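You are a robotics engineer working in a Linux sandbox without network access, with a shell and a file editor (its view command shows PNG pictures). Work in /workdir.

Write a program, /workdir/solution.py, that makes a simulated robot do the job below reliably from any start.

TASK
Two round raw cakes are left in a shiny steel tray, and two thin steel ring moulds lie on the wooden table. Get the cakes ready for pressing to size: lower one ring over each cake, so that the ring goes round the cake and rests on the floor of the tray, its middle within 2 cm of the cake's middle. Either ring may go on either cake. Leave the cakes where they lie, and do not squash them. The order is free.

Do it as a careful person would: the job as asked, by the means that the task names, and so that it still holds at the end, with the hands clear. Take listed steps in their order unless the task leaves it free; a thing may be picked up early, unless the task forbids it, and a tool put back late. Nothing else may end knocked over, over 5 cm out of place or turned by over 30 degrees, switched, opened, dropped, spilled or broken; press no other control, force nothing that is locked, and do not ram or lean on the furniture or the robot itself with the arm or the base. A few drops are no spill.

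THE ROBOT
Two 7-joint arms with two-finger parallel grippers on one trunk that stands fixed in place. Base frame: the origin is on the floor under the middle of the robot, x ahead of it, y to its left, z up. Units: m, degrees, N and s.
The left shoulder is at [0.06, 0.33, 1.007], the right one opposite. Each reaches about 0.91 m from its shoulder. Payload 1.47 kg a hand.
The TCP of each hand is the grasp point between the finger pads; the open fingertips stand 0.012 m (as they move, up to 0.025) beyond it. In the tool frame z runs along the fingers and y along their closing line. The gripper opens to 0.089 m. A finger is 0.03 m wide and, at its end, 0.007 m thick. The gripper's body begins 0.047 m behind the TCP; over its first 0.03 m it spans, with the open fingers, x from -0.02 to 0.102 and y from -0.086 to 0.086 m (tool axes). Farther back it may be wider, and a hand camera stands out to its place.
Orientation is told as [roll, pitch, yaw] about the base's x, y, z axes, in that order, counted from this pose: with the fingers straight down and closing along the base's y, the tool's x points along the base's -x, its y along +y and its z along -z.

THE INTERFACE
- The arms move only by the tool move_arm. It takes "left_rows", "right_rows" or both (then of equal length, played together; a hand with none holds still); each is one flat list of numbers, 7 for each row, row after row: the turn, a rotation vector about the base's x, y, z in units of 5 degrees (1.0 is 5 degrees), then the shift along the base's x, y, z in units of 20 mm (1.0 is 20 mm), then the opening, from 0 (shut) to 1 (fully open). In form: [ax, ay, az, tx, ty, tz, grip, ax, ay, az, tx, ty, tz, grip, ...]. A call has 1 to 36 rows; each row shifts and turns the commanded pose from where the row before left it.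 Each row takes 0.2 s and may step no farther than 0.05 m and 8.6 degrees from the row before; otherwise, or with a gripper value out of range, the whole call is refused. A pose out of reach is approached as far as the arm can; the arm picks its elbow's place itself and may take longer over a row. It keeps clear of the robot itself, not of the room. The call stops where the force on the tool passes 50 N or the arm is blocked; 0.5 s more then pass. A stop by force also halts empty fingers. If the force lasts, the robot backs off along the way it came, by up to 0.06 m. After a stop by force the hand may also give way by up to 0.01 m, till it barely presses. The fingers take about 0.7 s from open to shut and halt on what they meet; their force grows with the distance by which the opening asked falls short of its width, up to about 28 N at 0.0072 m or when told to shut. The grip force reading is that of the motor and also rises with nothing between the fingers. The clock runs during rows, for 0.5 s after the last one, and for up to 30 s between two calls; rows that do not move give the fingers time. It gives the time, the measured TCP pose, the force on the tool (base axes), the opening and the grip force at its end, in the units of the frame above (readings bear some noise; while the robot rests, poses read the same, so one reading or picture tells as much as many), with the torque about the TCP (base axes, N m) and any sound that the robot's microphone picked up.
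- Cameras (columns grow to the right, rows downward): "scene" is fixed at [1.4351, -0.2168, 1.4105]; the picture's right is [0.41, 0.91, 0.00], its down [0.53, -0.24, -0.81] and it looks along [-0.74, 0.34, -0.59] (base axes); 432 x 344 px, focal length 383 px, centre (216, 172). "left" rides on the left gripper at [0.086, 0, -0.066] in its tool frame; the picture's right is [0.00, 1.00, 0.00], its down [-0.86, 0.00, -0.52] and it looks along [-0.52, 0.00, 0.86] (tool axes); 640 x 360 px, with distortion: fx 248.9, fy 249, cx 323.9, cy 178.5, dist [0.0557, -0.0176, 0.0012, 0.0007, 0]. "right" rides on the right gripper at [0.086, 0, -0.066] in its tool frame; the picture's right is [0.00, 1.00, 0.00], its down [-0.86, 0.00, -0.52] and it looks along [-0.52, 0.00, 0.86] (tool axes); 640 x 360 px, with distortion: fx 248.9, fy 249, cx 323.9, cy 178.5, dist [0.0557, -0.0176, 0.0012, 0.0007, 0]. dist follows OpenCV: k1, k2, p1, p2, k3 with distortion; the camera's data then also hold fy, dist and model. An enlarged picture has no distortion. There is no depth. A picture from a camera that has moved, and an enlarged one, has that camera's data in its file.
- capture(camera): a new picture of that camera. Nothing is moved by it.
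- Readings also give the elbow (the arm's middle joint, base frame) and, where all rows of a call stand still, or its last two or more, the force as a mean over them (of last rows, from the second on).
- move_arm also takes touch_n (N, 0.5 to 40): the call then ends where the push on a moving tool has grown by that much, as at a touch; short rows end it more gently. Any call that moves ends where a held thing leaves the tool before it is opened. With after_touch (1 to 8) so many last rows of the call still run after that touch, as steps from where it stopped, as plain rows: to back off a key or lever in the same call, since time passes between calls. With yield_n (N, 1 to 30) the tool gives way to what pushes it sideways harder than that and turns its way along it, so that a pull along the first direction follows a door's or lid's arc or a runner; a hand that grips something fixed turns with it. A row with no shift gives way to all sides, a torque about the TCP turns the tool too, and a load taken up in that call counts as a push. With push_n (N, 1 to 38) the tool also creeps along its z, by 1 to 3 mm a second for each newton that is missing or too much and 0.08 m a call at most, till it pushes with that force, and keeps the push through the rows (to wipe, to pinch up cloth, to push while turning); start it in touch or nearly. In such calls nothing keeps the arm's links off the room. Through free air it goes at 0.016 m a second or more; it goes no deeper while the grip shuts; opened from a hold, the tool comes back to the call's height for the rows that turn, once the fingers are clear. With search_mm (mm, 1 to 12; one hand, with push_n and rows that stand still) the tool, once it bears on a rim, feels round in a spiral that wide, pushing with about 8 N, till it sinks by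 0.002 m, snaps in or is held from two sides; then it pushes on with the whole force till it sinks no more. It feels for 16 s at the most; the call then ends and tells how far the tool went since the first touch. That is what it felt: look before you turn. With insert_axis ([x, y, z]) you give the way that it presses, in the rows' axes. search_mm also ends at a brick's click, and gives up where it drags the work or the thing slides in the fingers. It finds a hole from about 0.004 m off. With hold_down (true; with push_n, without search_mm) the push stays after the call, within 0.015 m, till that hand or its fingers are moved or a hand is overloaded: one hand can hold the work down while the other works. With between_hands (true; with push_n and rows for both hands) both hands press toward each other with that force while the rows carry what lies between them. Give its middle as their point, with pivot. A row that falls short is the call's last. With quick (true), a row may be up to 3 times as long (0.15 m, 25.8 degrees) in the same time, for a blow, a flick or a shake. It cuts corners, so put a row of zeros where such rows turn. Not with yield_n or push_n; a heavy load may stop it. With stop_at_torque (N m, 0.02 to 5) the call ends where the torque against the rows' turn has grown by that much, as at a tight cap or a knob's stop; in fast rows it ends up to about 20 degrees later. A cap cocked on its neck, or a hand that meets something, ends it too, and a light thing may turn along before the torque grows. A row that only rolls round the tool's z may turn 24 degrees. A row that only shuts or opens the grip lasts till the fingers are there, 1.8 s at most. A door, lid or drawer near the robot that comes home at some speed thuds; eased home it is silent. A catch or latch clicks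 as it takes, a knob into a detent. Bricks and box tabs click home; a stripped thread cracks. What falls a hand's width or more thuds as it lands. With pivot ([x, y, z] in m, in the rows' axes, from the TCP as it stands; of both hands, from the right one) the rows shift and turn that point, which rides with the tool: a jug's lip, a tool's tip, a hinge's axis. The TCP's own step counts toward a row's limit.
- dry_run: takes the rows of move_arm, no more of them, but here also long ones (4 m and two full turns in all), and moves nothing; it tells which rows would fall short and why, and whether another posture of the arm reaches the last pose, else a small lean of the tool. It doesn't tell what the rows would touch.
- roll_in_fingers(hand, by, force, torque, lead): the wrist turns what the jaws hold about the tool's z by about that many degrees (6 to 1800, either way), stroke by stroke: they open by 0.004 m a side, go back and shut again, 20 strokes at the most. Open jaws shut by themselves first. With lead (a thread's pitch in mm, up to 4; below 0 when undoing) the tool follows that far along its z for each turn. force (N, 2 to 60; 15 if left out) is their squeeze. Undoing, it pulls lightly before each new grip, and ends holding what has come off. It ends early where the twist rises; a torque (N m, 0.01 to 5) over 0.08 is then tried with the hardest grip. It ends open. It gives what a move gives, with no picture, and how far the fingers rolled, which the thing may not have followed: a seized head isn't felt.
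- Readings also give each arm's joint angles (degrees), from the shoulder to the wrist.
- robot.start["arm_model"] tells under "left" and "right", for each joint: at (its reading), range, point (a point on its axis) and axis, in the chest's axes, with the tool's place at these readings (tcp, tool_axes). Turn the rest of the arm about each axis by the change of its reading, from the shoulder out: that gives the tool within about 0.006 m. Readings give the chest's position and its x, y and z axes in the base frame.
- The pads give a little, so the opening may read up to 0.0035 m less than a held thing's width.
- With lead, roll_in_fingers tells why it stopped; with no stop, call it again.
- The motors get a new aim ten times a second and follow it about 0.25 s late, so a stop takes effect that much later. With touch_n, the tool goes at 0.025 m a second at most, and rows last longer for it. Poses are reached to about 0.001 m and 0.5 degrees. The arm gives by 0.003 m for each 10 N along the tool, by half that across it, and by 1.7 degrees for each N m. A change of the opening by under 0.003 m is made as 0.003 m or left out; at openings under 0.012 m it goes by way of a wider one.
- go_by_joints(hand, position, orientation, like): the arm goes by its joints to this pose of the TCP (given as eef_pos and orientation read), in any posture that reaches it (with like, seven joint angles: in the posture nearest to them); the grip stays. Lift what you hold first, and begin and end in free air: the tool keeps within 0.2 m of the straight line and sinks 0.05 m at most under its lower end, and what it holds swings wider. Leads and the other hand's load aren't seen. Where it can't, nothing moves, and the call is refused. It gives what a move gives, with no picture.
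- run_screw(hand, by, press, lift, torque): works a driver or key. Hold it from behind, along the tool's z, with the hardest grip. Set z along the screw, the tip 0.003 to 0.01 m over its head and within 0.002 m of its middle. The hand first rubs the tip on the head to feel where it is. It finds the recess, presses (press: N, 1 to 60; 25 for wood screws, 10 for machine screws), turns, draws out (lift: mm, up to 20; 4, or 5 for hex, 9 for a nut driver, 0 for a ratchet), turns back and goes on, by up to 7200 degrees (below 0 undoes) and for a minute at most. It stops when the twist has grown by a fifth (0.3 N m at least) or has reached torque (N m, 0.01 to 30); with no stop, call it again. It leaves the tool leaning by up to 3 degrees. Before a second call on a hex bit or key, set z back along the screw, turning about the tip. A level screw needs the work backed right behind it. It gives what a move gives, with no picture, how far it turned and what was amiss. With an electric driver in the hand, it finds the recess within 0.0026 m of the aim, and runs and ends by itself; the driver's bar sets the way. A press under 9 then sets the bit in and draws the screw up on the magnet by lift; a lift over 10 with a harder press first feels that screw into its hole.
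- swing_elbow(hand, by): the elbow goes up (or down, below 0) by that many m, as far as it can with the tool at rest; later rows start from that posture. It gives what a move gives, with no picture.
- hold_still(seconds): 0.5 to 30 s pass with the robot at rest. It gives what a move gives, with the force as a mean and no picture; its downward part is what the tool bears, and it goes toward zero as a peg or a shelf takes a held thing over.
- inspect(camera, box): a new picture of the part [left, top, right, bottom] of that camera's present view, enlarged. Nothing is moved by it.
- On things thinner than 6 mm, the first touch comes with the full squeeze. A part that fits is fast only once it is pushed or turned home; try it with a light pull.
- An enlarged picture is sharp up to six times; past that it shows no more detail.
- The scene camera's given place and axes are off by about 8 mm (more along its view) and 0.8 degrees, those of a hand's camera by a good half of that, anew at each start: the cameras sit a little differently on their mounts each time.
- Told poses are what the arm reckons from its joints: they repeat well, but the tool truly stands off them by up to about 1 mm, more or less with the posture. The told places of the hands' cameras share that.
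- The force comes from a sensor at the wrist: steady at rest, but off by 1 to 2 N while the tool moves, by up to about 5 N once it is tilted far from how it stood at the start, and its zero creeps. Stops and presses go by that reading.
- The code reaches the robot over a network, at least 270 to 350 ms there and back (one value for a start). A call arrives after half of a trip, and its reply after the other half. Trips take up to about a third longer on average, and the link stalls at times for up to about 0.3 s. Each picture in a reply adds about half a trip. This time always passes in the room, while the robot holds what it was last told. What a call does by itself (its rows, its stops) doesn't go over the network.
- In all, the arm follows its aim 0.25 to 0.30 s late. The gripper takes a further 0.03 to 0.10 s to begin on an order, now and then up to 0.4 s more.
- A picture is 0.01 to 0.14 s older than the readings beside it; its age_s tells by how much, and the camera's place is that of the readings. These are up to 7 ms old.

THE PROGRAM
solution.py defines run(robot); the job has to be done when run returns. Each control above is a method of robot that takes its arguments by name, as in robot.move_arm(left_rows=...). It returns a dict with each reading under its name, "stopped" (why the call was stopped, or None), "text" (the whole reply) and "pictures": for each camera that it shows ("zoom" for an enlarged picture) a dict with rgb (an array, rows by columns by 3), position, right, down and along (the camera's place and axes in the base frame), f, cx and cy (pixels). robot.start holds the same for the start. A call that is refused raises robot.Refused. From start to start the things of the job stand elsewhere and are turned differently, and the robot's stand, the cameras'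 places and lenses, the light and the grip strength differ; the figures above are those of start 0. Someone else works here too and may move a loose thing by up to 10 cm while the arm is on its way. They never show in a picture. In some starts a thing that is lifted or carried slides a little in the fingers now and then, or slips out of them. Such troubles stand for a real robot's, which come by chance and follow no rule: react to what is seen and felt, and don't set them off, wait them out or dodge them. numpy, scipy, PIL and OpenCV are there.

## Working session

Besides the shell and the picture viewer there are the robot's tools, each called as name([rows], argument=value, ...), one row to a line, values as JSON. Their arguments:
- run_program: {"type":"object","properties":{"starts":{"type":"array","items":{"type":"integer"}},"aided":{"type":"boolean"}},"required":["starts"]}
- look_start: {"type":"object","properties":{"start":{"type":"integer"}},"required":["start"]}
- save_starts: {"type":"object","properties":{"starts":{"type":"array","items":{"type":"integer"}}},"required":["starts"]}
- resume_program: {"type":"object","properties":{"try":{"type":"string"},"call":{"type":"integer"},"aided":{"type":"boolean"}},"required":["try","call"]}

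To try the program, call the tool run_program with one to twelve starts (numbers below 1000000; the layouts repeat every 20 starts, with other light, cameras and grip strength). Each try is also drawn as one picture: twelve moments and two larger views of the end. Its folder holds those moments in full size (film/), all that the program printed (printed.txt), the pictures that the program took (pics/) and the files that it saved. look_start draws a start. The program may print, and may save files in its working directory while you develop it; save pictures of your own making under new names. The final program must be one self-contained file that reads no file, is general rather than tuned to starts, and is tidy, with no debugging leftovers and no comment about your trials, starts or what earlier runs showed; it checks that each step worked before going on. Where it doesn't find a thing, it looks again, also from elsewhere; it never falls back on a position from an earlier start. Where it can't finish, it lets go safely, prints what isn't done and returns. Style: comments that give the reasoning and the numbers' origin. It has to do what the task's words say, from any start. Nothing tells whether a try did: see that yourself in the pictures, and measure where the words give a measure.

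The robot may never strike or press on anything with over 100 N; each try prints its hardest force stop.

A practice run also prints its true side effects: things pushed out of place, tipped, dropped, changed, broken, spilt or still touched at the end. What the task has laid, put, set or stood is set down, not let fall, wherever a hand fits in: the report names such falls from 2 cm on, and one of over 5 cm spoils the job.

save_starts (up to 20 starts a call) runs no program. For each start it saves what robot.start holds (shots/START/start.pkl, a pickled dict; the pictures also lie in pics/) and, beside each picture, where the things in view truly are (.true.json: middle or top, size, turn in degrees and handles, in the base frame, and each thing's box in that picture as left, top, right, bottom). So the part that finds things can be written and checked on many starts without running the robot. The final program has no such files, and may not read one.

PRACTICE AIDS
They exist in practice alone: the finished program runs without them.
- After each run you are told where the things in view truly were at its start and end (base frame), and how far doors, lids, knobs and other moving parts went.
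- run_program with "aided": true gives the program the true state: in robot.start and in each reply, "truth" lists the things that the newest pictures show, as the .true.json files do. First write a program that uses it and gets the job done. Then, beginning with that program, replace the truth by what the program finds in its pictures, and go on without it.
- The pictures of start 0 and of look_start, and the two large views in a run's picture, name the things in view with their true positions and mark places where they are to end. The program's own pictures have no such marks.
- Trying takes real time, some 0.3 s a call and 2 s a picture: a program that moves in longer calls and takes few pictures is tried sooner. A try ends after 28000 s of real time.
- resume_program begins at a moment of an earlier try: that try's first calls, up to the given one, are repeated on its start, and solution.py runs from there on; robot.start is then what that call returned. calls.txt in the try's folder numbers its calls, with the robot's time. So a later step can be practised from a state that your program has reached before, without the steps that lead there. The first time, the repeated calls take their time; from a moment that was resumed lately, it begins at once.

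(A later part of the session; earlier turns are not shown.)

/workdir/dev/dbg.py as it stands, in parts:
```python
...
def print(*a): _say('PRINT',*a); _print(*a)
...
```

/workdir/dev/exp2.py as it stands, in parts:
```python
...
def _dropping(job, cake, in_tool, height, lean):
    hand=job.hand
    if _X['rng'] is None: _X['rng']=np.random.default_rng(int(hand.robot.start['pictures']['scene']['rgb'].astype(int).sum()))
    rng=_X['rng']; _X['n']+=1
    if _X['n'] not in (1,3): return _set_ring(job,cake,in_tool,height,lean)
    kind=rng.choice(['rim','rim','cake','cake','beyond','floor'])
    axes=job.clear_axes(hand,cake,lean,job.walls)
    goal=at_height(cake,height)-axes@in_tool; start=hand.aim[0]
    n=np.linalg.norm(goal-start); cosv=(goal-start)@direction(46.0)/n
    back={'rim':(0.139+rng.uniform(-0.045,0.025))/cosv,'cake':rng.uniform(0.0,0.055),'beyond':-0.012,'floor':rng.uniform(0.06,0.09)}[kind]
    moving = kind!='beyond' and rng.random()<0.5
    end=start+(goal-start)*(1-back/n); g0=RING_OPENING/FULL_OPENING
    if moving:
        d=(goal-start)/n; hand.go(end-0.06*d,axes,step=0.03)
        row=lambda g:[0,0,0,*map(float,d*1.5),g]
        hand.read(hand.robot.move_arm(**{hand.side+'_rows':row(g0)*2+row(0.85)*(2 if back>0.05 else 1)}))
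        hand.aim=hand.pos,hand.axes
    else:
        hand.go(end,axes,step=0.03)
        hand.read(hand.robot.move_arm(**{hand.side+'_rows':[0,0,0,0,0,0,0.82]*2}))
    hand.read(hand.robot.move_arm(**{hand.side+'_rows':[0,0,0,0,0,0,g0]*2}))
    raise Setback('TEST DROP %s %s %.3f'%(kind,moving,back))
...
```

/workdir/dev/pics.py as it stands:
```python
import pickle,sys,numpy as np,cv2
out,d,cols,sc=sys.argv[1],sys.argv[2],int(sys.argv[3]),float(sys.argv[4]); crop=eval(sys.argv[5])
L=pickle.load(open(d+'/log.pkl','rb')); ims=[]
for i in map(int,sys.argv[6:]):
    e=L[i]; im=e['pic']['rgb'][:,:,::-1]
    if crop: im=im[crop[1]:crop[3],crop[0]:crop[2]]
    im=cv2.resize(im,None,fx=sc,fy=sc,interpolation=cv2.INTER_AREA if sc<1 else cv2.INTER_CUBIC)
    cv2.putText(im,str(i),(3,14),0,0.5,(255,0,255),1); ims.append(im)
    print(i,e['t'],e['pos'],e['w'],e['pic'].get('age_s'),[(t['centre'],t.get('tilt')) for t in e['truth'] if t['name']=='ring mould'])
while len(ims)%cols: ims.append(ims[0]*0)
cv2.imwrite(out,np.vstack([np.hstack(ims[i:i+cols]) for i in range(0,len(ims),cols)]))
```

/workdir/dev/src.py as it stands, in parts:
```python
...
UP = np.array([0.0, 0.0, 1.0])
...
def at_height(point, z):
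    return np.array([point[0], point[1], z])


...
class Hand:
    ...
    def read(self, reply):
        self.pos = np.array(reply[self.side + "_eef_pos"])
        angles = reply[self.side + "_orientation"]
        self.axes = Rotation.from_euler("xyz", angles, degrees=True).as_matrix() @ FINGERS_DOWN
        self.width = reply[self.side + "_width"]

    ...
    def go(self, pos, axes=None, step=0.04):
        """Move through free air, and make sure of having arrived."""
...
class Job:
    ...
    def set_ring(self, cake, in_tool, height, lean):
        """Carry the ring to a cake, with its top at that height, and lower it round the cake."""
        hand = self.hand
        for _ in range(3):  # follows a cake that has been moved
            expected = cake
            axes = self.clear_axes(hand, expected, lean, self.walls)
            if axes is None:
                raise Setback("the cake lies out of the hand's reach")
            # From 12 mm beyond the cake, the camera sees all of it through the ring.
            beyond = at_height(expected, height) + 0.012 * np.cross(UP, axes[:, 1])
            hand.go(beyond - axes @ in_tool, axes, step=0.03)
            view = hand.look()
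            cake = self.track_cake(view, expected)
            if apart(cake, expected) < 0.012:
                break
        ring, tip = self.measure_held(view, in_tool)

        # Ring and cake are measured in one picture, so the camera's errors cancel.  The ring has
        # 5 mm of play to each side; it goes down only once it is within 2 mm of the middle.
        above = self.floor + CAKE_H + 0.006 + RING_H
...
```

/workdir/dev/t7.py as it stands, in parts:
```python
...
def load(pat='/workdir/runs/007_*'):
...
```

```bash
cd /workdir && python - <<'E'
import pickle,numpy as np
L=pickle.load(open('runs/009_start20/log.pkl','rb')); last=None
for i,e in enumerate(L):
    s=[(t['name'][:4],t['centre'],t.get('tilt')) for t in e['truth'] if t['name'] in('raw cake','ring mould') and t['centre'][1]>-0.1 and t['centre'][0]<0.74]
    if s!=last and i<42: print(i,e['t'],e['tag'],np.round(e['pos'],3),s)
    last=s
E
sed -n 49,135p runs/009_start20/log.txt | grep -v "pic " | sed 's/F \[[^]]*\]//; s/array//g' | cut -c1-175
```

```text
0 10.8 look<look_from_over [ 0.466 -0.099  1.099] [('ring', [0.501, -0.021, 0.767], 0), ('raw ', [0.671, 0.159, 0.777], None)]
13 67.3 look<lift_ring [ 0.501 -0.021  0.843] [('ring', [0.502, -0.021, 0.825], 0), ('raw ', [0.671, 0.159, 0.777], None)]
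14 88.1 look<look_from_over [0.635 0.14  0.88 ] [('ring', [0.674, 0.17, 0.782], 21), ('raw ', [0.671, 0.159, 0.777], None)]
16 131.5 look<look_from_over [ 0.469 -0.044  0.879] [('ring', [0.502, -0.02, 0.767], 0), ('raw ', [0.628, 0.132, 0.777], None)]
19 140.1 look<measure_ring [ 0.502 -0.02   0.807] [('ring', [0.473, 0.072, 0.767], 0), ('raw ', [0.628, 0.132, 0.777], None)]
25 174.0 look<lift_ring [0.474 0.072 0.844] [('ring', [0.474, 0.072, 0.825], 0), ('raw ', [0.628, 0.132, 0.777], None)]
26 177.7 look<set_ring [0.677 0.168 0.843] [('ring', [0.677, 0.168, 0.825], 0), ('raw ', [0.628, 0.132, 0.777], None)]
27 200.6 look<look_from_over [0.44  0.038 0.88 ] [('ring', [0.476, 0.072, 0.767], 0), ('raw ', [0.628, 0.132, 0.777], None)]
35 230.3 look<lift_ring [0.477 0.071 0.843] [('ring', [0.476, 0.071, 0.825], 0), ('raw ', [0.628, 0.132, 0.777], None)]
36 248.1 look<look_from_over [0.524 0.071 0.88 ] [('ring', [0.49, 0.068, 0.767], 0), ('raw ', [0.628, 0.132, 0.777], None)]
41 267.9 look<lift_ring [0.49  0.067 0.844] [('ring', [0.49, 0.068, 0.826], 0), ('raw ', [0.628, 0.132, 0.777], None)]
PRINT Setback: TEST DROP beyond False -0.012.
t 75.6 send<set_opening [0.6735, 0.171, 0.8417] [0.2, 31.2, -148.9]  w 0.0888 q [ 18  62  37  64 -57  38  38] 
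t 76.7 send<rise_to [0.6731, 0.1707, 0.8596] [0.2, 31.2, -148.9]  w 0.0888 q [ 18  60  38  64 -56  40  36] 
t 78.5 send<go [0.3897, 0.42, 1.1172] [0.0, 0.0, 0.0]  w 0.0888 q [  57  -45  -44  114  -30   99 -163] 
t 81.8 send<rise_to [0.6726, 0.1709, 1.0801] [0.2, 31.3, -148.9]  w 0.0888 q [ 34  61  42  20 -46  73  16] 
t 85.1 unfold<take_over [0.4648, -0.0996, 1.0987] [-0.1, 31.3, -150.2]  w 0.0888 q [-81  47 130 128 -53  61  37] 
t 88.1 send<go [0.6353, 0.1398, 0.8799] [0.3, 30.7, -140.8]  w 0.0888 q [  1  57  57  81 -68  41  36] 
t 91.0 send<go [0.5892, 0.1019, 0.8807] [0.3, 30.8, -140.8]  w 0.0888 q [ -9  49  60  98 -71  36  43] 
    leaning (([0.6753, 0.171 , 0.7796]), 19, 79) [([0.674, 0.17, 0.782], 21), ([0.594, -0.123, 0.767], 0)]
t 104.0 send<go [0.6763, 0.1696, 0.861] [-0.1, 30.8, -101.5]  w 0.0888 q [ 10  78  70  47 -52  56 -31] 
t 112.9 send<feel_toward [0.6749, 0.17, 0.7888] [-0.1, 30.8, -101.5]  w 0.0888 q [ 10  84  67  48 -53  50 -32] 
t 114.9 send<set_opening [0.6751, 0.1699, 0.789] [-0.1, 30.8, -101.5]  w 0.0668 q [ 10  84  67  48 -53  50 -32] 
t 116.6 send<rise_to [0.6754, 0.1704, 0.8601] [-0.2, 30.8, -101.5]  w 0.0668 q [  9  79  70  47 -53  56 -31] 
t 120.0 send<go [0.5019, -0.0208, 0.8607] [-0.3, 40.9, -145.2]  w 0.0668 q [ -35   29   65  130 -111   15   88] 
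t 126.3 send<feel_toward [0.502, -0.0204, 0.785] [-0.3, 40.9, -145.2]  w 0.0668 q [ -30   44   60  129 -130   25   98] stopped in row 27 (right hand): the force on the tool ch
t 128.6 send<set_opening [0.5016, -0.0215, 0.784] [-0.3, 40.9, -145.2]  w 0.0888 q [ -31   45   60  129 -130   25   98] 
t 130.2 send<rise_to [0.5012, -0.0211, 0.8591] [-0.3, 40.8, -145.2]  w 0.0888 q [ -36   30   65  131 -112   15   88] 
t 131.5 send<go [0.4691, -0.0443, 0.8794] [0.3, 31.3, -144.9]  w 0.0888 q [-51  16  80 140 -65  11  50] 
t 133.8 send<go [0.4363, -0.0662, 0.9596] [0.2, 31.5, -144.9]  w 0.0888 q [-85  34 120 145 -60  32  43] 
t 136.2 send<go [0.5027, -0.0196, 0.8607] [0.0, 30.7, -128.8]  w 0.0888 q [-38  33  67 131 -63  15  26] 
    measure_ring (([ 0.5025, -0.0198,  0.7752]), (([0.5, 0.2, 1.2]), 0))
t 140.1 send<feel_toward [0.5019, -0.0202, 0.8073] [0.0, 30.8, -128.9]  w 0.0888 q [-26  35  52 128 -79   9  40] 
PRINT Setback: the ring is no longer where it lay.
t 142.3 send<rise_to [0.5016, -0.0212, 0.8597] [0.0, 30.7, -128.9]  w 0.0888 q [-38  32  67 132 -63  14  26] 
t 143.3 send<go [0.3897, 0.4201, 1.1173] [0.0, 0.0, 0.0]  w 0.0888 q [  57  -45  -44  114  -30   99 -163] 
t 146.6 send<rise_to [0.5018, -0.0211, 1.0987] [0.1, 30.9, -128.8]  w 0.0888 q [-64  37 113 115 -39  52  10] 
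t 148.2 unfold<take_over [0.4655, -0.1, 1.0991] [0.0, 31.0, -150.5]  w 0.0888 q [-81  47 130 128 -52  62  37] 
t 149.9 send<go [0.4361, -0.0644, 0.9595] [-0.1, 31.0, -144.9]  w 0.0888 q [-77  42 115 144 -67  40  47] 
PRINT Setback: the ring has been moved.
t 151.7 send<go [0.3897, 0.4201, 1.1173] [0.0, 0.0, 0.0]  w 0.0888 q [  57  -45  -44  114  -30   99 -163] 
t 154.0 send<rise_to [0.4359, -0.0646, 1.0985] [-0.2, 31.0, -144.9]  w 0.0888 q [-77  47 131 129 -52  61  37] 
t 155.1 unfold<take_over [0.4654, -0.1002, 1.0994] [-0.1, 31.0, -150.4]  w 0.0888 q [-80  48 129 128 -53  62  38] 
t 157.0 send<go [0.4169, 0.017, 0.9592] [0.0, 31.0, -136.0]  w 0.0888 q [-60  35 107 137 -63  35  44] 
t 159.8 send<go [0.4723, 0.075, 0.8602] [-0.2, 30.9, -95.8]  w 0.0888 q [-31  60  77 118 -62  36  -9] 
    measure_ring (([0.4731, 0.0731, 0.7752]), (([0.1, 1.1, 1.2]), 0))
t 163.8 send<feel_toward [0.4728, 0.0735, 0.8083] [-0.1, 30.9, -95.9]  w 0.0888 q [-28  63  70 118 -69  31  -6] 
    measure_ring (([0.4737, 0.0728, 0.7748]), (([0.7, 0.8, 0.8]), 0))
t 168.8 send<feel_toward [0.4729, 0.0734, 0.7784] [0.0, 30.8, -95.9]  w 0.0888 q [-25  64  66 117 -72  27  -5] stopped in row 17 (right hand): the force on the tool changed by
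    measure_ring (([0.4742, 0.0725, 0.7747]), (([1.2, 0.5, 0.7]), 0))
t 170.4 send<go [0.4738, 0.0728, 0.7859] [0.1, 31.3, -95.3]  w 0.0888 q [-26  64  67 117 -71  28  -6] 
t 172.5 send<set_opening [0.4741, 0.0725, 0.7858] [0.2, 31.3, -95.3]  w 0.0672 q [-26  64  67 117 -71  28  -6] 
    grip_ring (([0.6, 4.7, 4.8]), np.float64(0.7604))
t 174.0 send<rise_to [0.4736, 0.0721, 0.844] [0.2, 31.3, -95.2]  w 0.0672 q [-30  60  75 118 -63  33  -9] 
    measure_held (([  1.3,   0.5, -11.4]), 0.0, (([0.9, 0.6, 0.6]), 0))
t 177.7 send<go [0.6766, 0.168, 0.8432] [0.1, 31.1, -148.8]  w 0.0672 q [ 13  66  49  62 -68  44  39] 
PRINT Setback: a cake is not to be seen where it lay.
t 179.9 send<rise_to [0.6761, 0.1677, 0.8599] [0.0, 31.0, -148.8]  w 0.0672 q [ 13  65  50  63 -67  45  38] 
t 182.3 send<go [0.4746, 0.072, 0.8606] [0.1, 31.2, -95.8]  w 0.0672 q [-31  59  77 118 -62  34  -9] 
t 188.7 send<feel_toward [0.4757, 0.0726, 0.7857] [0.0, 31.2, -95.5]  w 0.0672 q [-26  63  66 117 -70  27  -7] stopped in row 27 (right hand): the force on the tool changed by
t 190.0 send<set_opening [0.4758, 0.0726, 0.7857] [0.0, 31.2, -95.5]  w 0.0888 q [-26  63  66 117 -70  27  -7] 
t 191.7 send<rise_to [0.4748, 0.072, 0.8604] [0.1, 31.2, -95.6]  w 0.0888 q [-31  58  76 118 -60  34 -10] 
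t 192.7 send<go [0.3897, 0.4202, 1.1173] [0.0, 0.0, 0.0]  w 0.0888 q [  57  -45  -44  114  -30   99 -163] 
t 196.0 send<rise_to [0.4747, 0.0721, 1.0992] [0.0, 31.2, -95.5]  w 0.0888 q [-36  50 103 100 -40  63 -16] 
t 198.1 unfold<take_over [0.4651, -0.0997, 1.0989] [-0.2, 31.2, -150.6]  w 0.0888 q [-80  48 130 128 -53  62  38] 
t 200.6 send<go [0.4403, 0.0384, 0.8796] [0.2, 30.7, -135.7]  w 0.0888 q [-34  28  76 133 -73  22  53] 
t 203.7 send<go [0.4645, -0.0994, 1.0996] [0.2, 31.1, -150.3]  w 0.0888 q [-82  46 130 128 -51  61  37] 
t 206.2 send<go [0.6453, 0.0002, 1.1005] [-0.1, 30.7, -150.4]  w 0.0888 q [-24  36  76  84 -47  58  25] 
t 210.5 send<go [0.5972, 0.1097, 0.88] [-0.1, 31.0, -140.9]  w 0.0888 q [ -7  50  58  96 -70  36  42] 
    survey (np.float64(0.7603807688017667), [[0.478, 0.075, 0.777], [0.595, -0.118, 0.777]], [[0.767, 0.064, 0.776], [0.629, 0.132, 0.776]])
t 213.7 send<go [0.4197, 0.0198, 0.9597] [0.3, 30.9, -135.9]  w 0.0888 q [-61  31 107 137 -59  33  42] 
t 216.2 send<go [0.4756, 0.0737, 0.8609] [0.2, 30.8, -135.9]  w 0.0888 q [-17  33  60 122 -74  23  54] 
    measure_ring (([0.4764, 0.0732, 0.7751]), (([0.4, 1.2, 1.1]), 0))
t 220.2 send<feel_toward [0.4761, 0.0726, 0.8074] [0.2, 30.9, -135.9]  w 0.0888 q [-10  38  51 120 -88  20  65] 
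    measure_ring (([0.4763, 0.0723, 0.7747]), (([0.3, 0.3, 0.7]), 0))
t 225.1 send<feel_toward [0.4761, 0.0729, 0.7785] [0.1, 30.8, -136.0]  w 0.0888 q [ -8  43  49 118 -96  21  70] stopped in row 17 (right hand): the force on the tool changed b
    measure_ring (([0.4767, 0.072 , 0.7745]), (([0.7, 0. , 0.5]), 0))
```

```bash
cd /workdir && ls runs/009_start20 runs/009_start20/film; grep -n "" runs/009_start20/calls.txt | sed -n 50,66p | cut -c1-140; grep -h "cake" runs/00[5-8]_*/printed.txt | grep -v Both | sort | uniq -c; grep "^t 11[2-9]\|^t 12[0-6]" runs/009_start20/log.txt | cut -c1-150
```

```text
runs/009_start20:
calls.txt
film
film.png
log.pkl
log.txt
pics
printed.txt
solution.py

runs/009_start20/film:
00_0s.png
01_23s.png
02_44s.png
03_68s.png
04_85s.png
05_113s.png
06_136s.png
07_164s.png
08_193s.png
09_243s.png
10_290s.png
11_334s.png
50:50 120.0 s move_arm
51:51 126.3 s move_arm
52:52 128.6 s move_arm
53:53 130.2 s move_arm
54:54 131.5 s move_arm
55:55 131.8 s capture
56:56 133.8 s move_arm
57:57 134.1 s capture
58:58 136.2 s move_arm
59:59 136.5 s capture
60:60 140.1 s move_arm
61:61 140.5 s capture
62:62 142.3 s move_arm
63:63 143.3 s move_arm
64:64 146.6 s move_arm
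65:65 148.2 s go_by_joints
66:66 149.9 s move_arm
      2 Not done: 0 of the 2 rings are set round a cake, and the result is unchecked.
      1 Setback: TEST DROP cake False 0.031.
      1 Setback: TEST DROP cake True 0.022.
      1 Setback: TEST DROP cake True 0.026.
      1 Setback: TEST DROP cake True 0.044.
      1 Setback: a cake is not to be seen where it lay.
      1 Setback: no hand can take a ring to a cake.
      1 cake drop v -0.014 lands v -0.015 dist to cake 0.015 z 0.782 tilt 21
      1 cake drop v -0.024 lands v -0.024 dist to cake 0.024 z 0.783 tilt 22
      1 cake drop v -0.029 lands v -0.030 dist to cake 0.032 z 0.783 tilt 23
      1 rim drop v -0.101 lands v -0.104 dist to cake 0.108 z 0.792 tilt 45
      1 rim drop v -0.111 lands v -0.110 dist to cake 0.115 z 0.793 tilt 47
      1 rim drop v -0.113 lands v -0.108 dist to cake 0.109 z 0.792 tilt 44
      1 rim drop v -0.115 lands v -0.058 dist to cake 0.063 z 0.77 tilt 0
      1 rim drop v -0.115 lands v -0.110 dist to cake 0.110 z 0.795 tilt 54
      1 rim drop v -0.116 lands v -0.103 dist to cake 0.119 z 0.79 tilt 40
      1 rim drop v -0.138 lands v -0.156 dist to cake 0.177 z 0.792 tilt 59
      1 rim drop v -0.161 lands v -0.195 dist to cake 0.208 z 0.767 tilt 0
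      1 rim drop v -0.162 lands v -0.157 dist to cake 0.178 z 0.792 tilt 55
      1 rim drop v -0.162 lands v -0.158 dist to cake 0.172 z 0.792 tilt 60
t 112.9 send<feel_toward [0.6749, 0.17, 0.7888] [-0.1, 30.8, -101.5] F [0.3, 0.1, -0.1] w 0.0888 q [ 10  84  67  48 -53  50 -32] 
t 114.9 send<set_opening [0.6751, 0.1699, 0.789] [-0.1, 30.8, -101.5] F [0.3, -0.1, -0.1] w 0.0668 q [ 10  84  67  48 -53  50 -32] 
t 116.6 send<rise_to [0.6754, 0.1704, 0.8601] [-0.2, 30.8, -101.5] F [0.2, -0.1, -0.5] w 0.0668 q [  9  79  70  47 -53  56 -31] 
t 120.0 send<go [0.5019, -0.0208, 0.8607] [-0.3, 40.9, -145.2] F [0.1, -0.1, -0.4] w 0.0668 q [ -35   29   65  130 -111   15   88] 
t 126.3 send<feel_toward [0.502, -0.0204, 0.785] [-0.3, 40.9, -145.2] F [-0.1, 0.1, 0.3] w 0.0668 q [ -30   44   60  129 -130   25   98] stopped in ro
```

View /workdir/runs/009_start20/film.png

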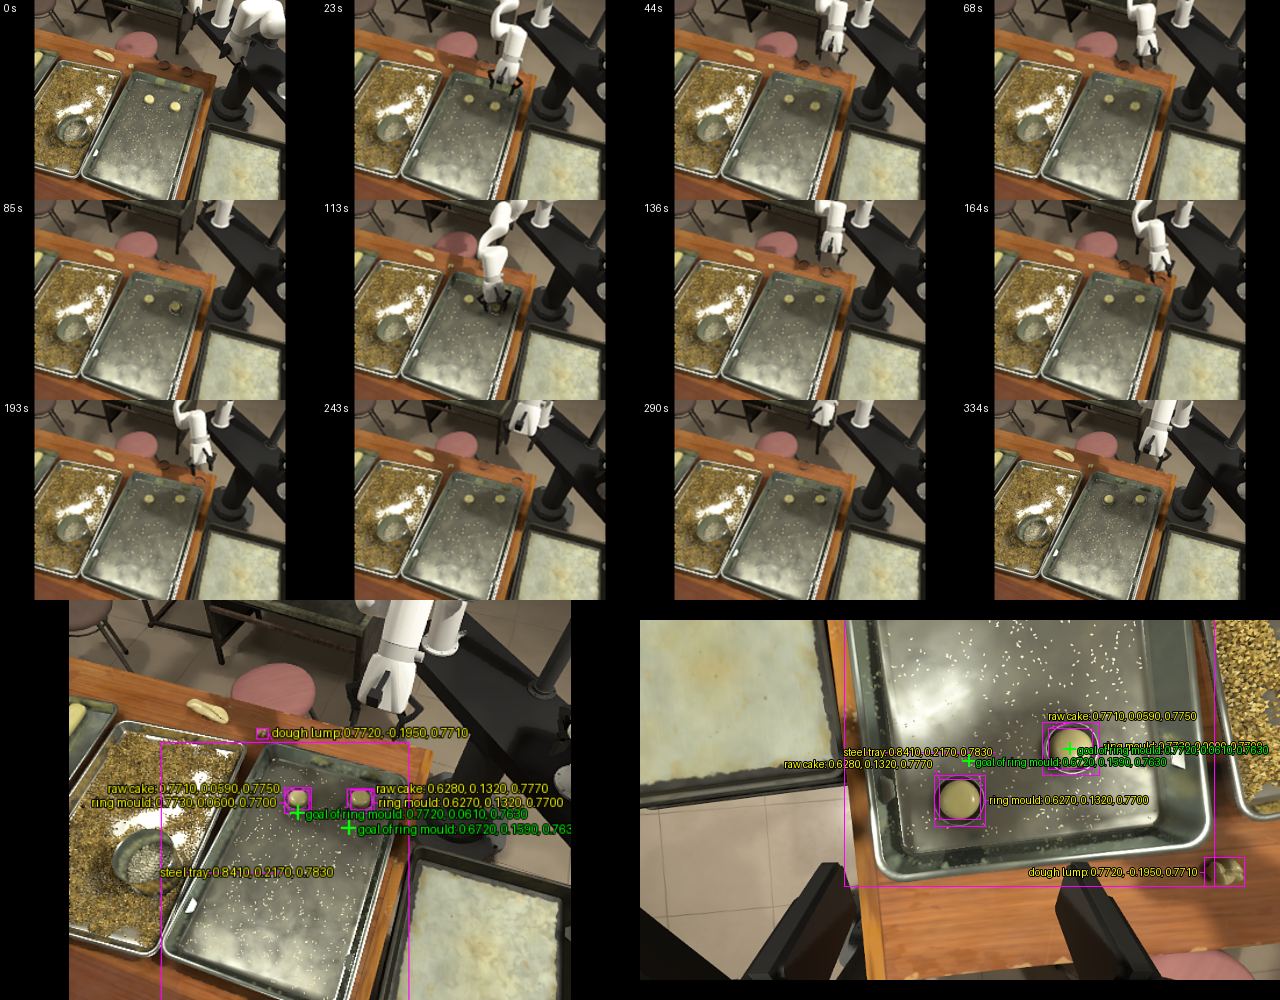

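```bash
cd /workdir && sed -n 46,50p runs/009_start20/calls.txt; cat > solution.py <<'E'
import numpy as np
def run(robot):
    g=0.059/0.089
    def show(l,tag):
        print(tag,l['right_eef_pos'],l['right_wrist_force'],[(t['name'][:4],t['centre'],t.get('tilt')) for t in l.get('truth',[]) if t['name'] in('raw cake','ring mould') and t['centre'][1]>0.08])
    show(robot.capture(camera='right'),'start')
    show(robot.move_arm(right_rows=[0,0,0,0,0,0.89,g]*4),'rise')
    show(robot.capture(camera='right'),'pic')
    robot.hold_still(seconds=1)
    show(robot.capture(camera='right'),'pic')
E
```

```text
46 104.0 s move_arm
47 112.9 s move_arm
48 114.9 s move_arm
49 116.6 s move_arm
50 120.0 s move_arm
```

resume_program(try="009_start20", call=48, aided=true)

```text
start 20: the program crashed; ended at 116 s after 1 calls; force stops 0; side effects: ring is still touched; picture: runs/010_start20/film.png
truly, at the start (base frame, m): ring mould middle [0.501, -0.021, 0.767], turned 77.0 degrees; tray bottom top [0.841, 0.217, 0.763], turned -44.0 degrees; ring mould middle [0.594, -0.123, 0.767], turned -51.0 degrees; raw cake middle [0.671, 0.159, 0.777]; raw cake middle [0.771, 0.059, 0.775]; dough lump middle [0.772, -0.195, 0.771]
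truly, at the end (base frame, m): ring mould middle [0.675, 0.17, 0.782], turned 25.0 degrees; tray bottom top [0.841, 0.217, 0.764], turned -44.0 degrees; ring mould middle [0.594, -0.123, 0.767], turned -51.0 degrees; raw cake middle [0.672, 0.159, 0.777]; raw cake middle [0.771, 0.059, 0.775]; steel tray middle [0.841, 0.217, 0.783], turned -44.0 degrees; dough lump middle [0.772, -0.195, 0.771]
Traceback (most recent call last):
  File "solution.py", line 6, in run
    show(robot.capture(camera='right'),'start')
    ~~~~^^^^^^^^^^^^^^^^^^^^^^^^^^^^^^^^^^^^^^^
  File "solution.py", line 5, in show
    print(tag,l['right_eef_pos'],l['right_wrist_force'],[(t['name'][:4],t['centre'],t.get('tilt')) for t in l.get('truth',[]) if t['name'] in('raw cake','ring mould') and t['centre'][1]>0.08])
              ~^^^^^^^^^^^^^^^^^
KeyError: 'right_eef_pos'
```

```bash
cd /workdir && sed -i "s/l\['right_eef_pos'\],l\['right_wrist_force'\]/l.get('right_eef_pos'),l.get('right_wrist_force')/" solution.py
```

```text
(no output)
```

resume_program(try="009_start20", call=48, aided=true)

```text
start 20: the program ran to its end; ended at 120 s after 5 calls; force stops 0; side effects: ring is still touched; picture: runs/011_start20/film.png
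truly, at the start (base frame, m): ring mould middle [0.501, -0.021, 0.767], turned 77.0 degrees; tray bottom top [0.841, 0.217, 0.763], turned -44.0 degrees; ring mould middle [0.594, -0.123, 0.767], turned -51.0 degrees; raw cake middle [0.671, 0.159, 0.777]; raw cake middle [0.771, 0.059, 0.775]; dough lump middle [0.772, -0.195, 0.771]
truly, at the end (base frame, m): ring mould middle [0.676, 0.17, 0.853], turned 25.0 degrees; tray bottom top [0.841, 0.217, 0.764], turned -44.0 degrees; ring mould middle [0.594, -0.123, 0.767], turned -51.0 degrees; raw cake middle [0.629, 0.133, 0.777]; raw cake middle [0.771, 0.059, 0.775]; steel tray middle [0.841, 0.217, 0.783], turned -44.0 degrees; dough lump middle [0.772, -0.195, 0.771]
start None None [('ring', [0.675, 0.17, 0.782], 21), ('raw ', [0.672, 0.159, 0.777], None)]
rise [0.6751, 0.1702, 0.8597] [0.0, 0.3, -0.5] [('ring', [0.675, 0.17, 0.853], 21), ('raw ', [0.629, 0.133, 0.777], None)]
pic None None [('ring', [0.676, 0.17, 0.853], 21), ('raw ', [0.629, 0.133, 0.777], None)]
pic None None [('ring', [0.676, 0.17, 0.853], 21), ('raw ', [0.629, 0.133, 0.777], None)]
```

```bash
cd /workdir && cat > solution.py <<'E'
import numpy as np
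def run(robot):
    g=0.059/0.089
    for i in range(9):
        l=robot.move_arm(right_rows=[0,0,0,0,0,0.2,g]*2)
        print(l['right_eef_pos'][2],l['right_wrist_force'],[(t['name'][:4],t['centre']) for t in robot.capture(camera='right').get('truth',[]) if t['name'] in('raw cake',) and t['centre'][1]>0.08])
E
```

```text
(no output)
```

resume_program(try="009_start20", call=48, aided=true)

```text
start 20: the program ran to its end; ended at 131 s after 18 calls; force stops 0; side effects: ring is still touched; picture: runs/012_start20/film.png
truly, at the start (base frame, m): ring mould middle [0.501, -0.021, 0.767], turned 77.0 degrees; tray bottom top [0.841, 0.217, 0.763], turned -44.0 degrees; ring mould middle [0.594, -0.123, 0.767], turned -51.0 degrees; raw cake middle [0.671, 0.159, 0.777]; raw cake middle [0.771, 0.059, 0.775]; dough lump middle [0.772, -0.195, 0.771]
truly, at the end (base frame, m): ring mould middle [0.676, 0.171, 0.853], turned 25.0 degrees; tray bottom top [0.841, 0.217, 0.764], turned -44.0 degrees; ring mould middle [0.594, -0.123, 0.767], turned -51.0 degrees; raw cake middle [0.671, 0.159, 0.842]; raw cake middle [0.771, 0.059, 0.775]; steel tray middle [0.841, 0.217, 0.783], turned -44.0 degrees; dough lump middle [0.772, -0.195, 0.771]
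0.7964 [0.0, 0.2, -0.7] [('raw ', [0.671, 0.159, 0.778])]
0.8048 [0.3, 0.1, -0.6] [('raw ', [0.671, 0.159, 0.787])]
0.813 [0.2, 0.3, -0.9] [('raw ', [0.671, 0.159, 0.795])]
0.8208 [0.3, 0.1, -1.0] [('raw ', [0.671, 0.159, 0.803])]
0.8289 [0.4, -0.2, -0.9] [('raw ', [0.671, 0.159, 0.81])]
0.8369 [0.3, 0.0, -0.7] [('raw ', [0.671, 0.159, 0.818])]
0.8451 [0.6, 0.0, -0.7] [('raw ', [0.671, 0.159, 0.827])]
0.8533 [0.2, 0.1, -0.8] [('raw ', [0.671, 0.159, 0.835])]
0.861 [0.2, 0.1, -0.7] [('raw ', [0.671, 0.159, 0.843])]
```

```bash
cd /workdir && ls runs/012_start20/pics runs/012_start20/film | head -50 | tr '\n' ' '; python - <<'E'
import cv2,glob,numpy as np,json
f=sorted(glob.glob('runs/012_start20/pics/*right.png'))
ims=[cv2.resize(cv2.imread(p)[100:340,180:480],None,fx=1.4,fy=1.4,interpolation=cv2.INTER_CUBIC) for p in (f[0],f[2],f[-1])]
g=sorted(glob.glob('runs/012_start20/film/*.png')); e=cv2.imread(g[-1]); print(e.shape)
h,w=e.shape[:2]; e=e[int(h*.33):int(h*.6),int(w*.46):int(w*.7)]; e=cv2.resize(e,(420,336),interpolation=cv2.INTER_CUBIC)
cv2.imwrite('dev/o.png',np.vstack([np.hstack(ims[:2]),np.hstack([ims[2],e])]))
print([t for t in json.load(open(glob.glob('shots/0/pics/*scene.true.json')[0])) if 'cake' in str(t)] if glob.glob('shots/0/pics/*scene.true.json') else '')
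E
```

```text
runs/012_start20/film: 00_113s.png 01_113s.png 02_120s.png 03_120s.png 04_120s.png 05_120s.png 06_127s.png 07_127s.png 08_127s.png 09_127s.png 10_131s.png 11_131s.png  runs/012_start20/pics: 068_right.json 068_right.png 070_right.json 070_right.png 073_right.json 073_right.png 075_right.json 075_right.png 077_right.json 077_right.png 079_right.json 079_right.png 082_right.json 082_right.png 084_right.json 084_right.png 086_right.json 086_right.png (400, 640, 3)
[]
```

View /workdir/dev/o.png

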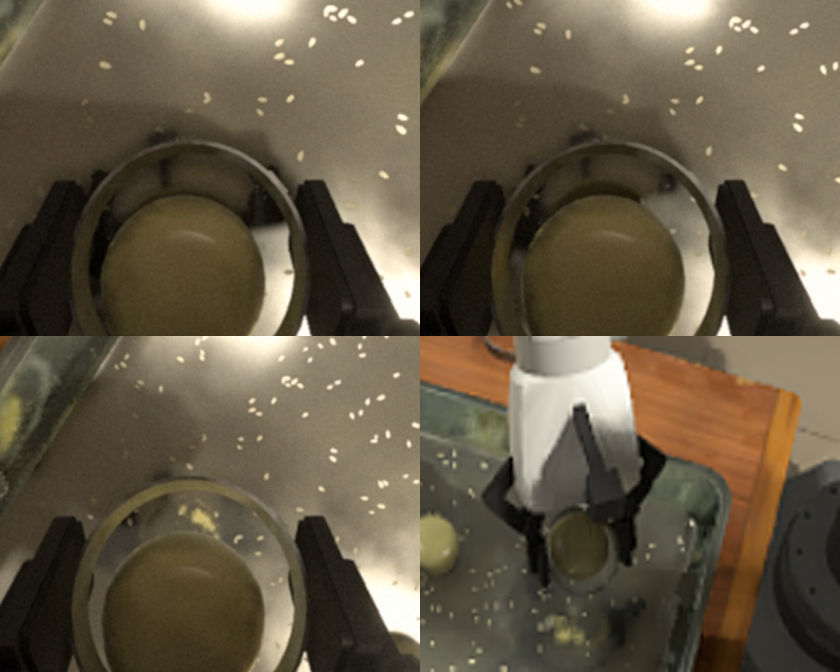

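```bash
cd /workdir && cat > solution.py <<'E'
import numpy as np
def run(robot):
    g=0.059/0.089
    d=np.array([np.cos(np.radians(79))*np.sin(0.6),np.sin(np.radians(79))*np.sin(0.6),np.cos(0.6)])*0.2
    for i in range(5):
        l=robot.move_arm(right_rows=[0,0,0,*map(float,d),g]*2)
        print(l['right_eef_pos'],l['right_wrist_force'],[(t['name'][:4],t['centre'],t['size']) for t in robot.capture(camera='right').get('truth',[]) if t['name'] in('raw cake',) and t['centre'][1]>0.08])
E
```

```text
(no output)
```

resume_program(try="009_start20", call=48, aided=true)

```text
start 20: the program crashed; ended at 117 s after 2 calls; force stops 0; side effects: ring is still touched; picture: runs/013_start20/film.png
truly, at the start (base frame, m): ring mould middle [0.501, -0.021, 0.767], turned 77.0 degrees; tray bottom top [0.841, 0.217, 0.763], turned -44.0 degrees; ring mould middle [0.594, -0.123, 0.767], turned -51.0 degrees; raw cake middle [0.671, 0.159, 0.777]; raw cake middle [0.771, 0.059, 0.775]; dough lump middle [0.772, -0.195, 0.771]
truly, at the end (base frame, m): ring mould middle [0.676, 0.175, 0.788], turned 25.0 degrees; tray bottom top [0.841, 0.217, 0.764], turned -44.0 degrees; ring mould middle [0.594, -0.123, 0.767], turned -51.0 degrees; raw cake middle [0.672, 0.161, 0.778]; raw cake middle [0.771, 0.059, 0.775]; steel tray middle [0.841, 0.217, 0.783], turned -44.0 degrees; dough lump middle [0.772, -0.195, 0.771]
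Traceback (most recent call last):
  File "solution.py", line 7, in run
    print(l['right_eef_pos'],l['right_wrist_force'],[(t['name'][:4],t['centre'],t['size']) for t in robot.capture(camera='right').get('truth',[]) if t['name'] in('raw cake',) and t['centre'][1]>0.08])
                                                                                ~^^^^^^^^
KeyError: 'size'
```

```bash
cd /workdir && sed -i "s/,t\['size'\])/)/" solution.py; python - <<'E'
import pickle
L=pickle.load(open('/workdir/runs/009_start20/log.pkl','rb')); print([t for t in L[15]['truth'] if t['name']=='raw cake'])
E
```

```text
[{'name': 'raw cake', 'centre': [0.671, 0.159, 0.777], 'corners': [[0.684, 0.18, 0.778], [0.649, 0.172, 0.778], [0.658, 0.137, 0.777], [0.694, 0.146, 0.777]], 'top_z': 0.791}, {'name': 'raw cake', 'centre': [0.771, 0.059, 0.775], 'corners': [[0.79, 0.078, 0.776], [0.755, 0.081, 0.776], [0.752, 0.044, 0.777], [0.788, 0.041, 0.777]], 'top_z': 0.788}]
```

resume_program(try="009_start20", call=48, aided=true)

```text
start 20: the program ran to its end; ended at 124 s after 10 calls; force stops 0; side effects: ring is still touched; picture: runs/014_start20/film.png
truly, at the start (base frame, m): ring mould middle [0.501, -0.021, 0.767], turned 77.0 degrees; tray bottom top [0.841, 0.217, 0.763], turned -44.0 degrees; ring mould middle [0.594, -0.123, 0.767], turned -51.0 degrees; raw cake middle [0.671, 0.159, 0.777]; raw cake middle [0.771, 0.059, 0.775]; dough lump middle [0.772, -0.195, 0.771]
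truly, at the end (base frame, m): ring mould middle [0.679, 0.192, 0.814], turned 25.0 degrees; tray bottom top [0.841, 0.217, 0.764], turned -44.0 degrees; ring mould middle [0.594, -0.123, 0.767], turned -51.0 degrees; raw cake middle [0.673, 0.175, 0.8]; raw cake middle [0.771, 0.059, 0.775]; steel tray middle [0.841, 0.217, 0.783], turned -44.0 degrees; dough lump middle [0.772, -0.195, 0.771]
[0.6757, 0.1748, 0.7956] [0.0, 0.1, -0.6] [('raw ', [0.672, 0.161, 0.778])]
[0.6772, 0.1793, 0.8019] [0.2, -0.1, -0.6] [('raw ', [0.672, 0.162, 0.78])]
[0.6771, 0.1841, 0.8087] [0.1, 0.2, -0.8] [('raw ', [0.672, 0.167, 0.787])]
[0.6786, 0.1879, 0.8152] [0.3, -0.4, -0.5] [('raw ', [0.673, 0.171, 0.794])]
[0.6791, 0.1917, 0.8212] [0.4, -0.2, -0.8] [('raw ', [0.674, 0.175, 0.8])]
```

```bash
cd /workdir && cat > solution.py <<'E'
import numpy as np
def run(robot):
    g=0.059/0.089
    a=np.array([np.cos(np.radians(79)),np.sin(np.radians(79)),0]); up=np.array([0,0,1.])
    for d in (-0.003*a+0.001*up,-0.003*a,-0.003*a,-0.003*a,0.008*up,0.008*up,0.008*up):
        l=robot.move_arm(right_rows=[0,0,0,*map(float,d/0.04),g]*2)
        print(l['right_eef_pos'],l['right_wrist_force'],[(t['name'][:4],t['centre'],t.get('tilt',t.get('top_z'))) for t in robot.capture(camera='right').get('truth',[]) if t['name'] in('raw cake','ring mould') and t['centre'][1]>0.08])
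E
```

```text
(no output)
```

resume_program(try="009_start20", call=48, aided=true)

```text
start 20: the program ran to its end; ended at 127 s after 14 calls; force stops 0; side effects: ring is still touched; cake is still touched; picture: runs/015_start20/film.png
truly, at the start (base frame, m): ring mould middle [0.501, -0.021, 0.767], turned 77.0 degrees; tray bottom top [0.841, 0.217, 0.763], turned -44.0 degrees; ring mould middle [0.594, -0.123, 0.767], turned -51.0 degrees; raw cake middle [0.671, 0.159, 0.777]; raw cake middle [0.771, 0.059, 0.775]; dough lump middle [0.772, -0.195, 0.771]
truly, at the end (base frame, m): ring mould middle [0.673, 0.158, 0.806], turned 25.0 degrees; tray bottom top [0.841, 0.217, 0.764], turned -44.0 degrees; ring mould middle [0.594, -0.123, 0.767], turned -51.0 degrees; raw cake middle [0.661, 0.147, 0.785]; raw cake middle [0.771, 0.059, 0.775]; steel tray middle [0.841, 0.217, 0.783], turned -44.0 degrees; dough lump middle [0.772, -0.195, 0.771]
[0.6747, 0.1675, 0.79] [0.1, 0.3, -0.1] [('ring', [0.675, 0.168, 0.783], 21), ('raw ', [0.671, 0.158, 0.777], 0.791)]
[0.6743, 0.1648, 0.7892] [0.2, -0.1, -0.2] [('ring', [0.674, 0.164, 0.782], 21), ('raw ', [0.67, 0.157, 0.777], 0.791)]
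[0.6737, 0.1614, 0.7896] [0.2, 0.3, -0.4] [('ring', [0.674, 0.161, 0.782], 21), ('raw ', [0.669, 0.156, 0.777], 0.791)]
[0.6728, 0.1584, 0.7901] [0.4, 0.3, -0.4] [('ring', [0.673, 0.158, 0.783], 21), ('raw ', [0.667, 0.155, 0.777], 0.791)]
[0.6729, 0.1585, 0.7974] [0.2, 0.1, -0.9] [('ring', [0.673, 0.158, 0.79], 21), ('raw ', [0.665, 0.153, 0.779], 0.793)]
[0.6731, 0.1587, 0.8058] [0.2, -0.1, -0.8] [('ring', [0.673, 0.159, 0.798], 21), ('raw ', [0.664, 0.15, 0.782], 0.8)]
[0.6727, 0.1577, 0.8137] [0.3, -0.2, -0.9] [('ring', [0.673, 0.158, 0.806], 21), ('raw ', [0.66, 0.147, 0.785], 0.808)]
```

```bash
cd /workdir/dev && python - <<'E'
s=open('src.py').read()
def rep(a,b):
    global s
    assert s.count(a)==1,(s.count(a),a)
    s=s.replace(a,b)
rep('''            # From 12 mm beyond the cake, the camera sees all of it through the ring.
            beyond = at_height(expected, height) + 0.012 * np.cross(UP, axes[:, 1])
            hand.go(beyond - axes @ in_tool, axes, step=0.03)
''','''            # From 7 cm short of the cake the camera sees all of it past the ring, and the
            # ring comes over it low, so that it could not fall on it from a height.
            short = at_height(expected, height) - 0.07 * np.cross(UP, axes[:, 1])
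            hand.go(short - axes @ in_tool, axes, step=0.03)
''')
open('src.py','w').write(s)
s=open('exp2.py').read()
rep("    if moving:\n","    if kind in('cake','beyond'):\n        back=abs(back) if kind=='cake' else rng.uniform(0.006,0.02); moving=moving and back>0.02\n        start=goal-0.07*np.cross(UP,axes[:,1]); hand.go(start,axes,step=0.03); goal=goal-0.021*UP; n=np.linalg.norm(goal-start); end=start+(goal-start)*(1-back/n); moving=False\n    if moving:\n")
rep("['rim','rim','cake','cake','beyond','floor']","['rim','rim','cake','beyond','beyond','floor']")
open('exp2.py','w').write(s)
E
cd .. && cat dev/src.py dev/dbg.py dev/exp2.py > solution.py
```

```text
(no output)
```

run_program(starts=[20,36,37,39,28], aided=true)

```text
start 20: the program ran to its end; ended at 556 s after 217 calls; force stops 0; side effects: none; picture: runs/016_start20/film.png
truly, at the start (base frame, m): ring mould middle [0.501, -0.021, 0.767], turned 77.0 degrees; tray bottom top [0.841, 0.217, 0.763], turned -44.0 degrees; ring mould middle [0.594, -0.123, 0.767], turned -51.0 degrees; raw cake middle [0.671, 0.159, 0.777]; raw cake middle [0.771, 0.059, 0.775]; dough lump middle [0.772, -0.195, 0.771]
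truly, at the end (base frame, m): ring mould middle [0.67, 0.159, 0.77], turned 21.0 degrees; tray bottom top [0.841, 0.217, 0.763], turned -44.0 degrees; ring mould middle [0.675, -0.034, 0.813], turned -75.0 degrees; raw cake middle [0.672, 0.159, 0.777]; raw cake middle [0.771, 0.059, 0.775]
Setback: TEST DROP beyond False 0.011.
Setback: TEST DROP rim False 0.134.
Setback: something is in the fingers' way.
Setback: no loose ring is found.
Setback: no loose ring is found.
Setback: something is in the fingers' way.
Setback: no loose ring is found.
Not done: 1 of the 2 rings are still to be set round a cake, and the last check has not been passed.

start 36: the program ran to its end; ended at 439 s after 179 calls; force stops 0; side effects: ring tipped; picture: runs/016_start36/film.png
truly, at the start (base frame, m): ring mould middle [0.457, -0.048, 0.767], turned -65.0 degrees; tray bottom top [0.841, 0.147, 0.763], turned -44.0 degrees; ring mould middle [0.628, -0.178, 0.767], turned -115.0 degrees; raw cake middle [0.671, 0.088, 0.777]; raw cake middle [0.771, -0.011, 0.775]; dough lump middle [0.772, -0.265, 0.771]
truly, at the end (base frame, m): ring mould middle [0.531, -0.008, 0.794], turned -44.0 degrees; tray bottom top [0.841, 0.147, 0.763], turned -44.0 degrees; ring mould middle [0.772, -0.01, 0.77], turned -115.0 degrees; raw cake middle [0.671, 0.088, 0.777]; raw cake middle [0.771, -0.011, 0.775]
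Setback: TEST DROP beyond False 0.012.
Setback: TEST DROP rim True 0.140.
Setback: no loose ring is found.
Setback: no loose ring is found.
Setback: no loose ring is found.
Not done: 1 of the 2 rings are still to be set round a cake, and the last check has not been passed.

start 37: the program ran to its end; ended at 286 s after 139 calls; force stops 0; side effects: none; picture: runs/016_start37/film.png
truly, at the start (base frame, m): ring mould middle [0.403, -0.001, 0.767], turned 78.0 degrees; tray bottom top [0.805, 0.111, 0.763], turned -44.0 degrees; ring mould middle [0.502, -0.16, 0.767], turned -113.0 degrees; raw cake middle [0.636, 0.053, 0.777]; raw cake middle [0.736, -0.047, 0.775]; dough lump middle [0.737, -0.301, 0.771]
truly, at the end (base frame, m): ring mould middle [0.637, 0.054, 0.77], turned 85.0 degrees; tray bottom top [0.805, 0.111, 0.763], turned -44.0 degrees; ring mould middle [0.737, -0.044, 0.77], turned -133.0 degrees; raw cake middle [0.636, 0.053, 0.777]; raw cake middle [0.736, -0.047, 0.775]; steel tray middle [0.805, 0.111, 0.783], turned -44.0 degrees; dough lump middle [0.737, -0.301, 0.771]
Setback: TEST DROP beyond False 0.009.
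Setback: TEST DROP rim True 0.117.
Both rings lie round their cakes, 1 and 1 mm off the middle.

start 39: the program ran to its end; ended at 274 s after 134 calls; force stops 0; side effects: none; picture: runs/016_start39/film.png
truly, at the start (base frame, m): ring mould middle [0.42, -0.018, 0.767], turned 59.0 degrees; tray bottom top [0.805, 0.111, 0.763], turned -44.0 degrees; ring mould middle [0.52, -0.124, 0.767], turned 169.0 degrees; raw cake middle [0.636, 0.053, 0.777]; raw cake middle [0.736, -0.047, 0.775]; dough lump middle [0.737, -0.301, 0.771]
truly, at the end (base frame, m): ring mould middle [0.637, 0.053, 0.77], turned 144.0 degrees; tray bottom top [0.805, 0.111, 0.763], turned -44.0 degrees; ring mould middle [0.737, -0.045, 0.77], turned 27.0 degrees; raw cake middle [0.636, 0.053, 0.777]; raw cake middle [0.736, -0.047, 0.775]; steel tray middle [0.805, 0.111, 0.783], turned -44.0 degrees; dough lump middle [0.737, -0.301, 0.771]
Setback: TEST DROP rim True 0.097.
Setback: TEST DROP rim False 0.199.
Both rings lie round their cakes, 0 and 1 mm off the middle.

start 28: the program ran to its end; ended at 221 s after 117 calls; force stops 0; side effects: none; picture: runs/016_start28/film.png
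truly, at the start (base frame, m): ring mould middle [0.535, -0.035, 0.767], turned 134.0 degrees; tray bottom top [0.841, 0.217, 0.763], turned -44.0 degrees; ring mould middle [0.638, -0.128, 0.767], turned -18.0 degrees; raw cake middle [0.671, 0.159, 0.777]; raw cake middle [0.771, 0.059, 0.775]; dough lump middle [0.772, -0.195, 0.771]
truly, at the end (base frame, m): ring mould middle [0.67, 0.16, 0.77], turned 118.0 degrees; tray bottom top [0.841, 0.217, 0.763], turned -44.0 degrees; ring mould middle [0.772, 0.061, 0.77], turned -8.0 degrees; raw cake middle [0.671, 0.159, 0.777]; raw cake middle [0.771, 0.059, 0.775]; steel tray middle [0.841, 0.217, 0.783], turned -44.0 degrees; dough lump middle [0.772, -0.195, 0.771]
Setback: TEST DROP rim False 0.137.
Setback: TEST DROP floor False 0.082.
Both rings lie round their cakes, 2 and 1 mm off the middle.
```

```bash
cd /workdir && for s in 20 36; do echo == $s; grep -B2 "leaning\|PRINT" runs/016_start$s/log.txt | grep "pic\|leaning\|PRINT" | sed 's/look<look_from_over//; s/array//g; s/  */ /g' | cut -c1-140 | tr '\n' ';' | cut -c1-1900; echo; done
```

```text
== 20
PRINT Setback: TEST DROP beyond False 0.011.; pic 15 ; leaning (([0.6578, 0.1559, 0.7829]), 26, -151) [([0.658, 0.155, 0.783], 23), ([0.594, -0.123, 0.767], 0)];PRINT Setback: TEST DROP rim False 0.134.; pic 33 ; leaning None [([0.67, 0.159, 0.77], 0), ([0.675, -0.034, 0.813], 0)]; pic 35 ; leaning None [([0.67, 0.159, 0.77], 0), ([0.675, -0.034, 0.813], 0)]; pic 37 ; leaning (([ 0.6582, -0.0061, 0.795 ]), 65, -134) [([0.67, 0.159, 0.77], 0), ([0.675, -0.034, 0.813], 0)];PRINT Setback: something is in the fingers' way.; pic 39 ; leaning None [([0.67, 0.159, 0.77], 0), ([0.675, -0.034, 0.813], 0)]; pic 41 ; leaning None [([0.67, 0.159, 0.77], 0),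 ([0.675, -0.034, 0.813], 0)]; pic 43 ; leaning None [([0.67, 0.159, 0.77], 0), ([0.675, -0.034, 0.813], 0)]; pic 49 ;PRINT Setback: no loose ring is found.; pic 51 ; leaning None [([0.67, 0.159, 0.77], 0), ([0.675, -0.034, 0.813], 0)]; pic 53 ; leaning None [([0.67, 0.159, 0.77], 0), ([0.675, -0.034, 0.813], 0)]; pic 55 ; leaning None [([0.67, 0.159, 0.77], 0), ([0.675, -0.034, 0.813], 0)]; pic 61 ;PRINT Setback: no loose ring is found.; pic 63 ; leaning None [([0.67, 0.159, 0.77], 0), ([0.675, -0.034, 0.813], 0)]; pic 65 ; leaning None [([0.67, 0.159, 0.77], 0), ([0.675, -0.034, 0.813], 0)]; pic 67 ; leaning (([ 0.6582, -0.0061, 0.795 ]), 65, -134) [([0.67, 0.159, 0.77], 0), ([0.675, -0.034, 0.813], 0)];PRINT Setback: something is in the fingers' way.; pic 69 ; leaning None [([0.67, 0.159, 0.77], 0), ([0.675, -0.034, 0.813], 0)]; pic 71 ; leaning None [([0.67, 0.159, 0.77], 0), ([0.675, -0.034, 0.813], 0)]; pic 73 ; leaning None [([0.67, 0.159, 0.77], 0), ([0.675, -0.034, 0.813], 0)]; pic 79 ;PRINT Setback: no loose ring is found.;PRINT Not done: 1 of the 2 rings are still to be set round a cake, and the last check has not been passed.;

== 36
PRINT Setback: TEST DROP beyond False 0.012.; pic 15 ; leaning (([ 0.758 , -0.0198, 0.7805]), 22, -156) [([0.457, -0.048, 0.767], 0), ([0.758, -0.02, 0.782], 21)];PRINT Setback: TEST DROP rim True 0.140.; pic 32 ; leaning None [([0.531, -0.008, 0.794], 90), ([0.772, -0.01, 0.77], 0)]; pic 34 ; leaning None [([0.531, -0.008, 0.794], 90), ([0.772, -0.01, 0.77], 0)]; pic 36 ; leaning None [([0.531, -0.008, 0.794], 90), ([0.772, -0.01, 0.77], 0)]; pic 42 ;PRINT Setback: no loose ring is found.; pic 44 ; leaning None [([0.531, -0.008, 0.794], 90), ([0.772, -0.01, 0.77], 0)]; pic 46 ; leaning None [([0.531, -0.008, 0.794], 90), ([0.772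, -0.01, 0.77], 0)]; pic 48 ; leaning None [([0.531, -0.008, 0.794], 90), ([0.772, -0.01, 0.77], 0)]; pic 54 ;PRINT Setback: no loose ring is found.; pic 56 ; leaning None [([0.531, -0.008, 0.794], 90), ([0.772, -0.01, 0.77], 0)]; pic 58 ; leaning None [([0.531, -0.008, 0.794], 90), ([0.772, -0.01, 0.77], 0)]; pic 60 ; leaning None [([0.531, -0.008, 0.794], 90), ([0.772, -0.01, 0.77], 0)]; pic 66 ;PRINT Setback: no loose ring is found.;PRINT Not done: 1 of the 2 rings are still to be set round a cake, and the last check has not been passed.;
```

```bash
cd /workdir && python dev/pics.py dev/a.png runs/016_start20 2 0.8 None 32 37 >/dev/null; python dev/pics.py dev/b.png runs/016_start36 2 0.8 None 31 34 > /dev/null; python -c "
import cv2,numpy as np
cv2.imwrite('dev/o.png',np.vstack([cv2.imread('dev/a.png'),cv2.imread('dev/b.png')]))"
```

```text
(no output)
```

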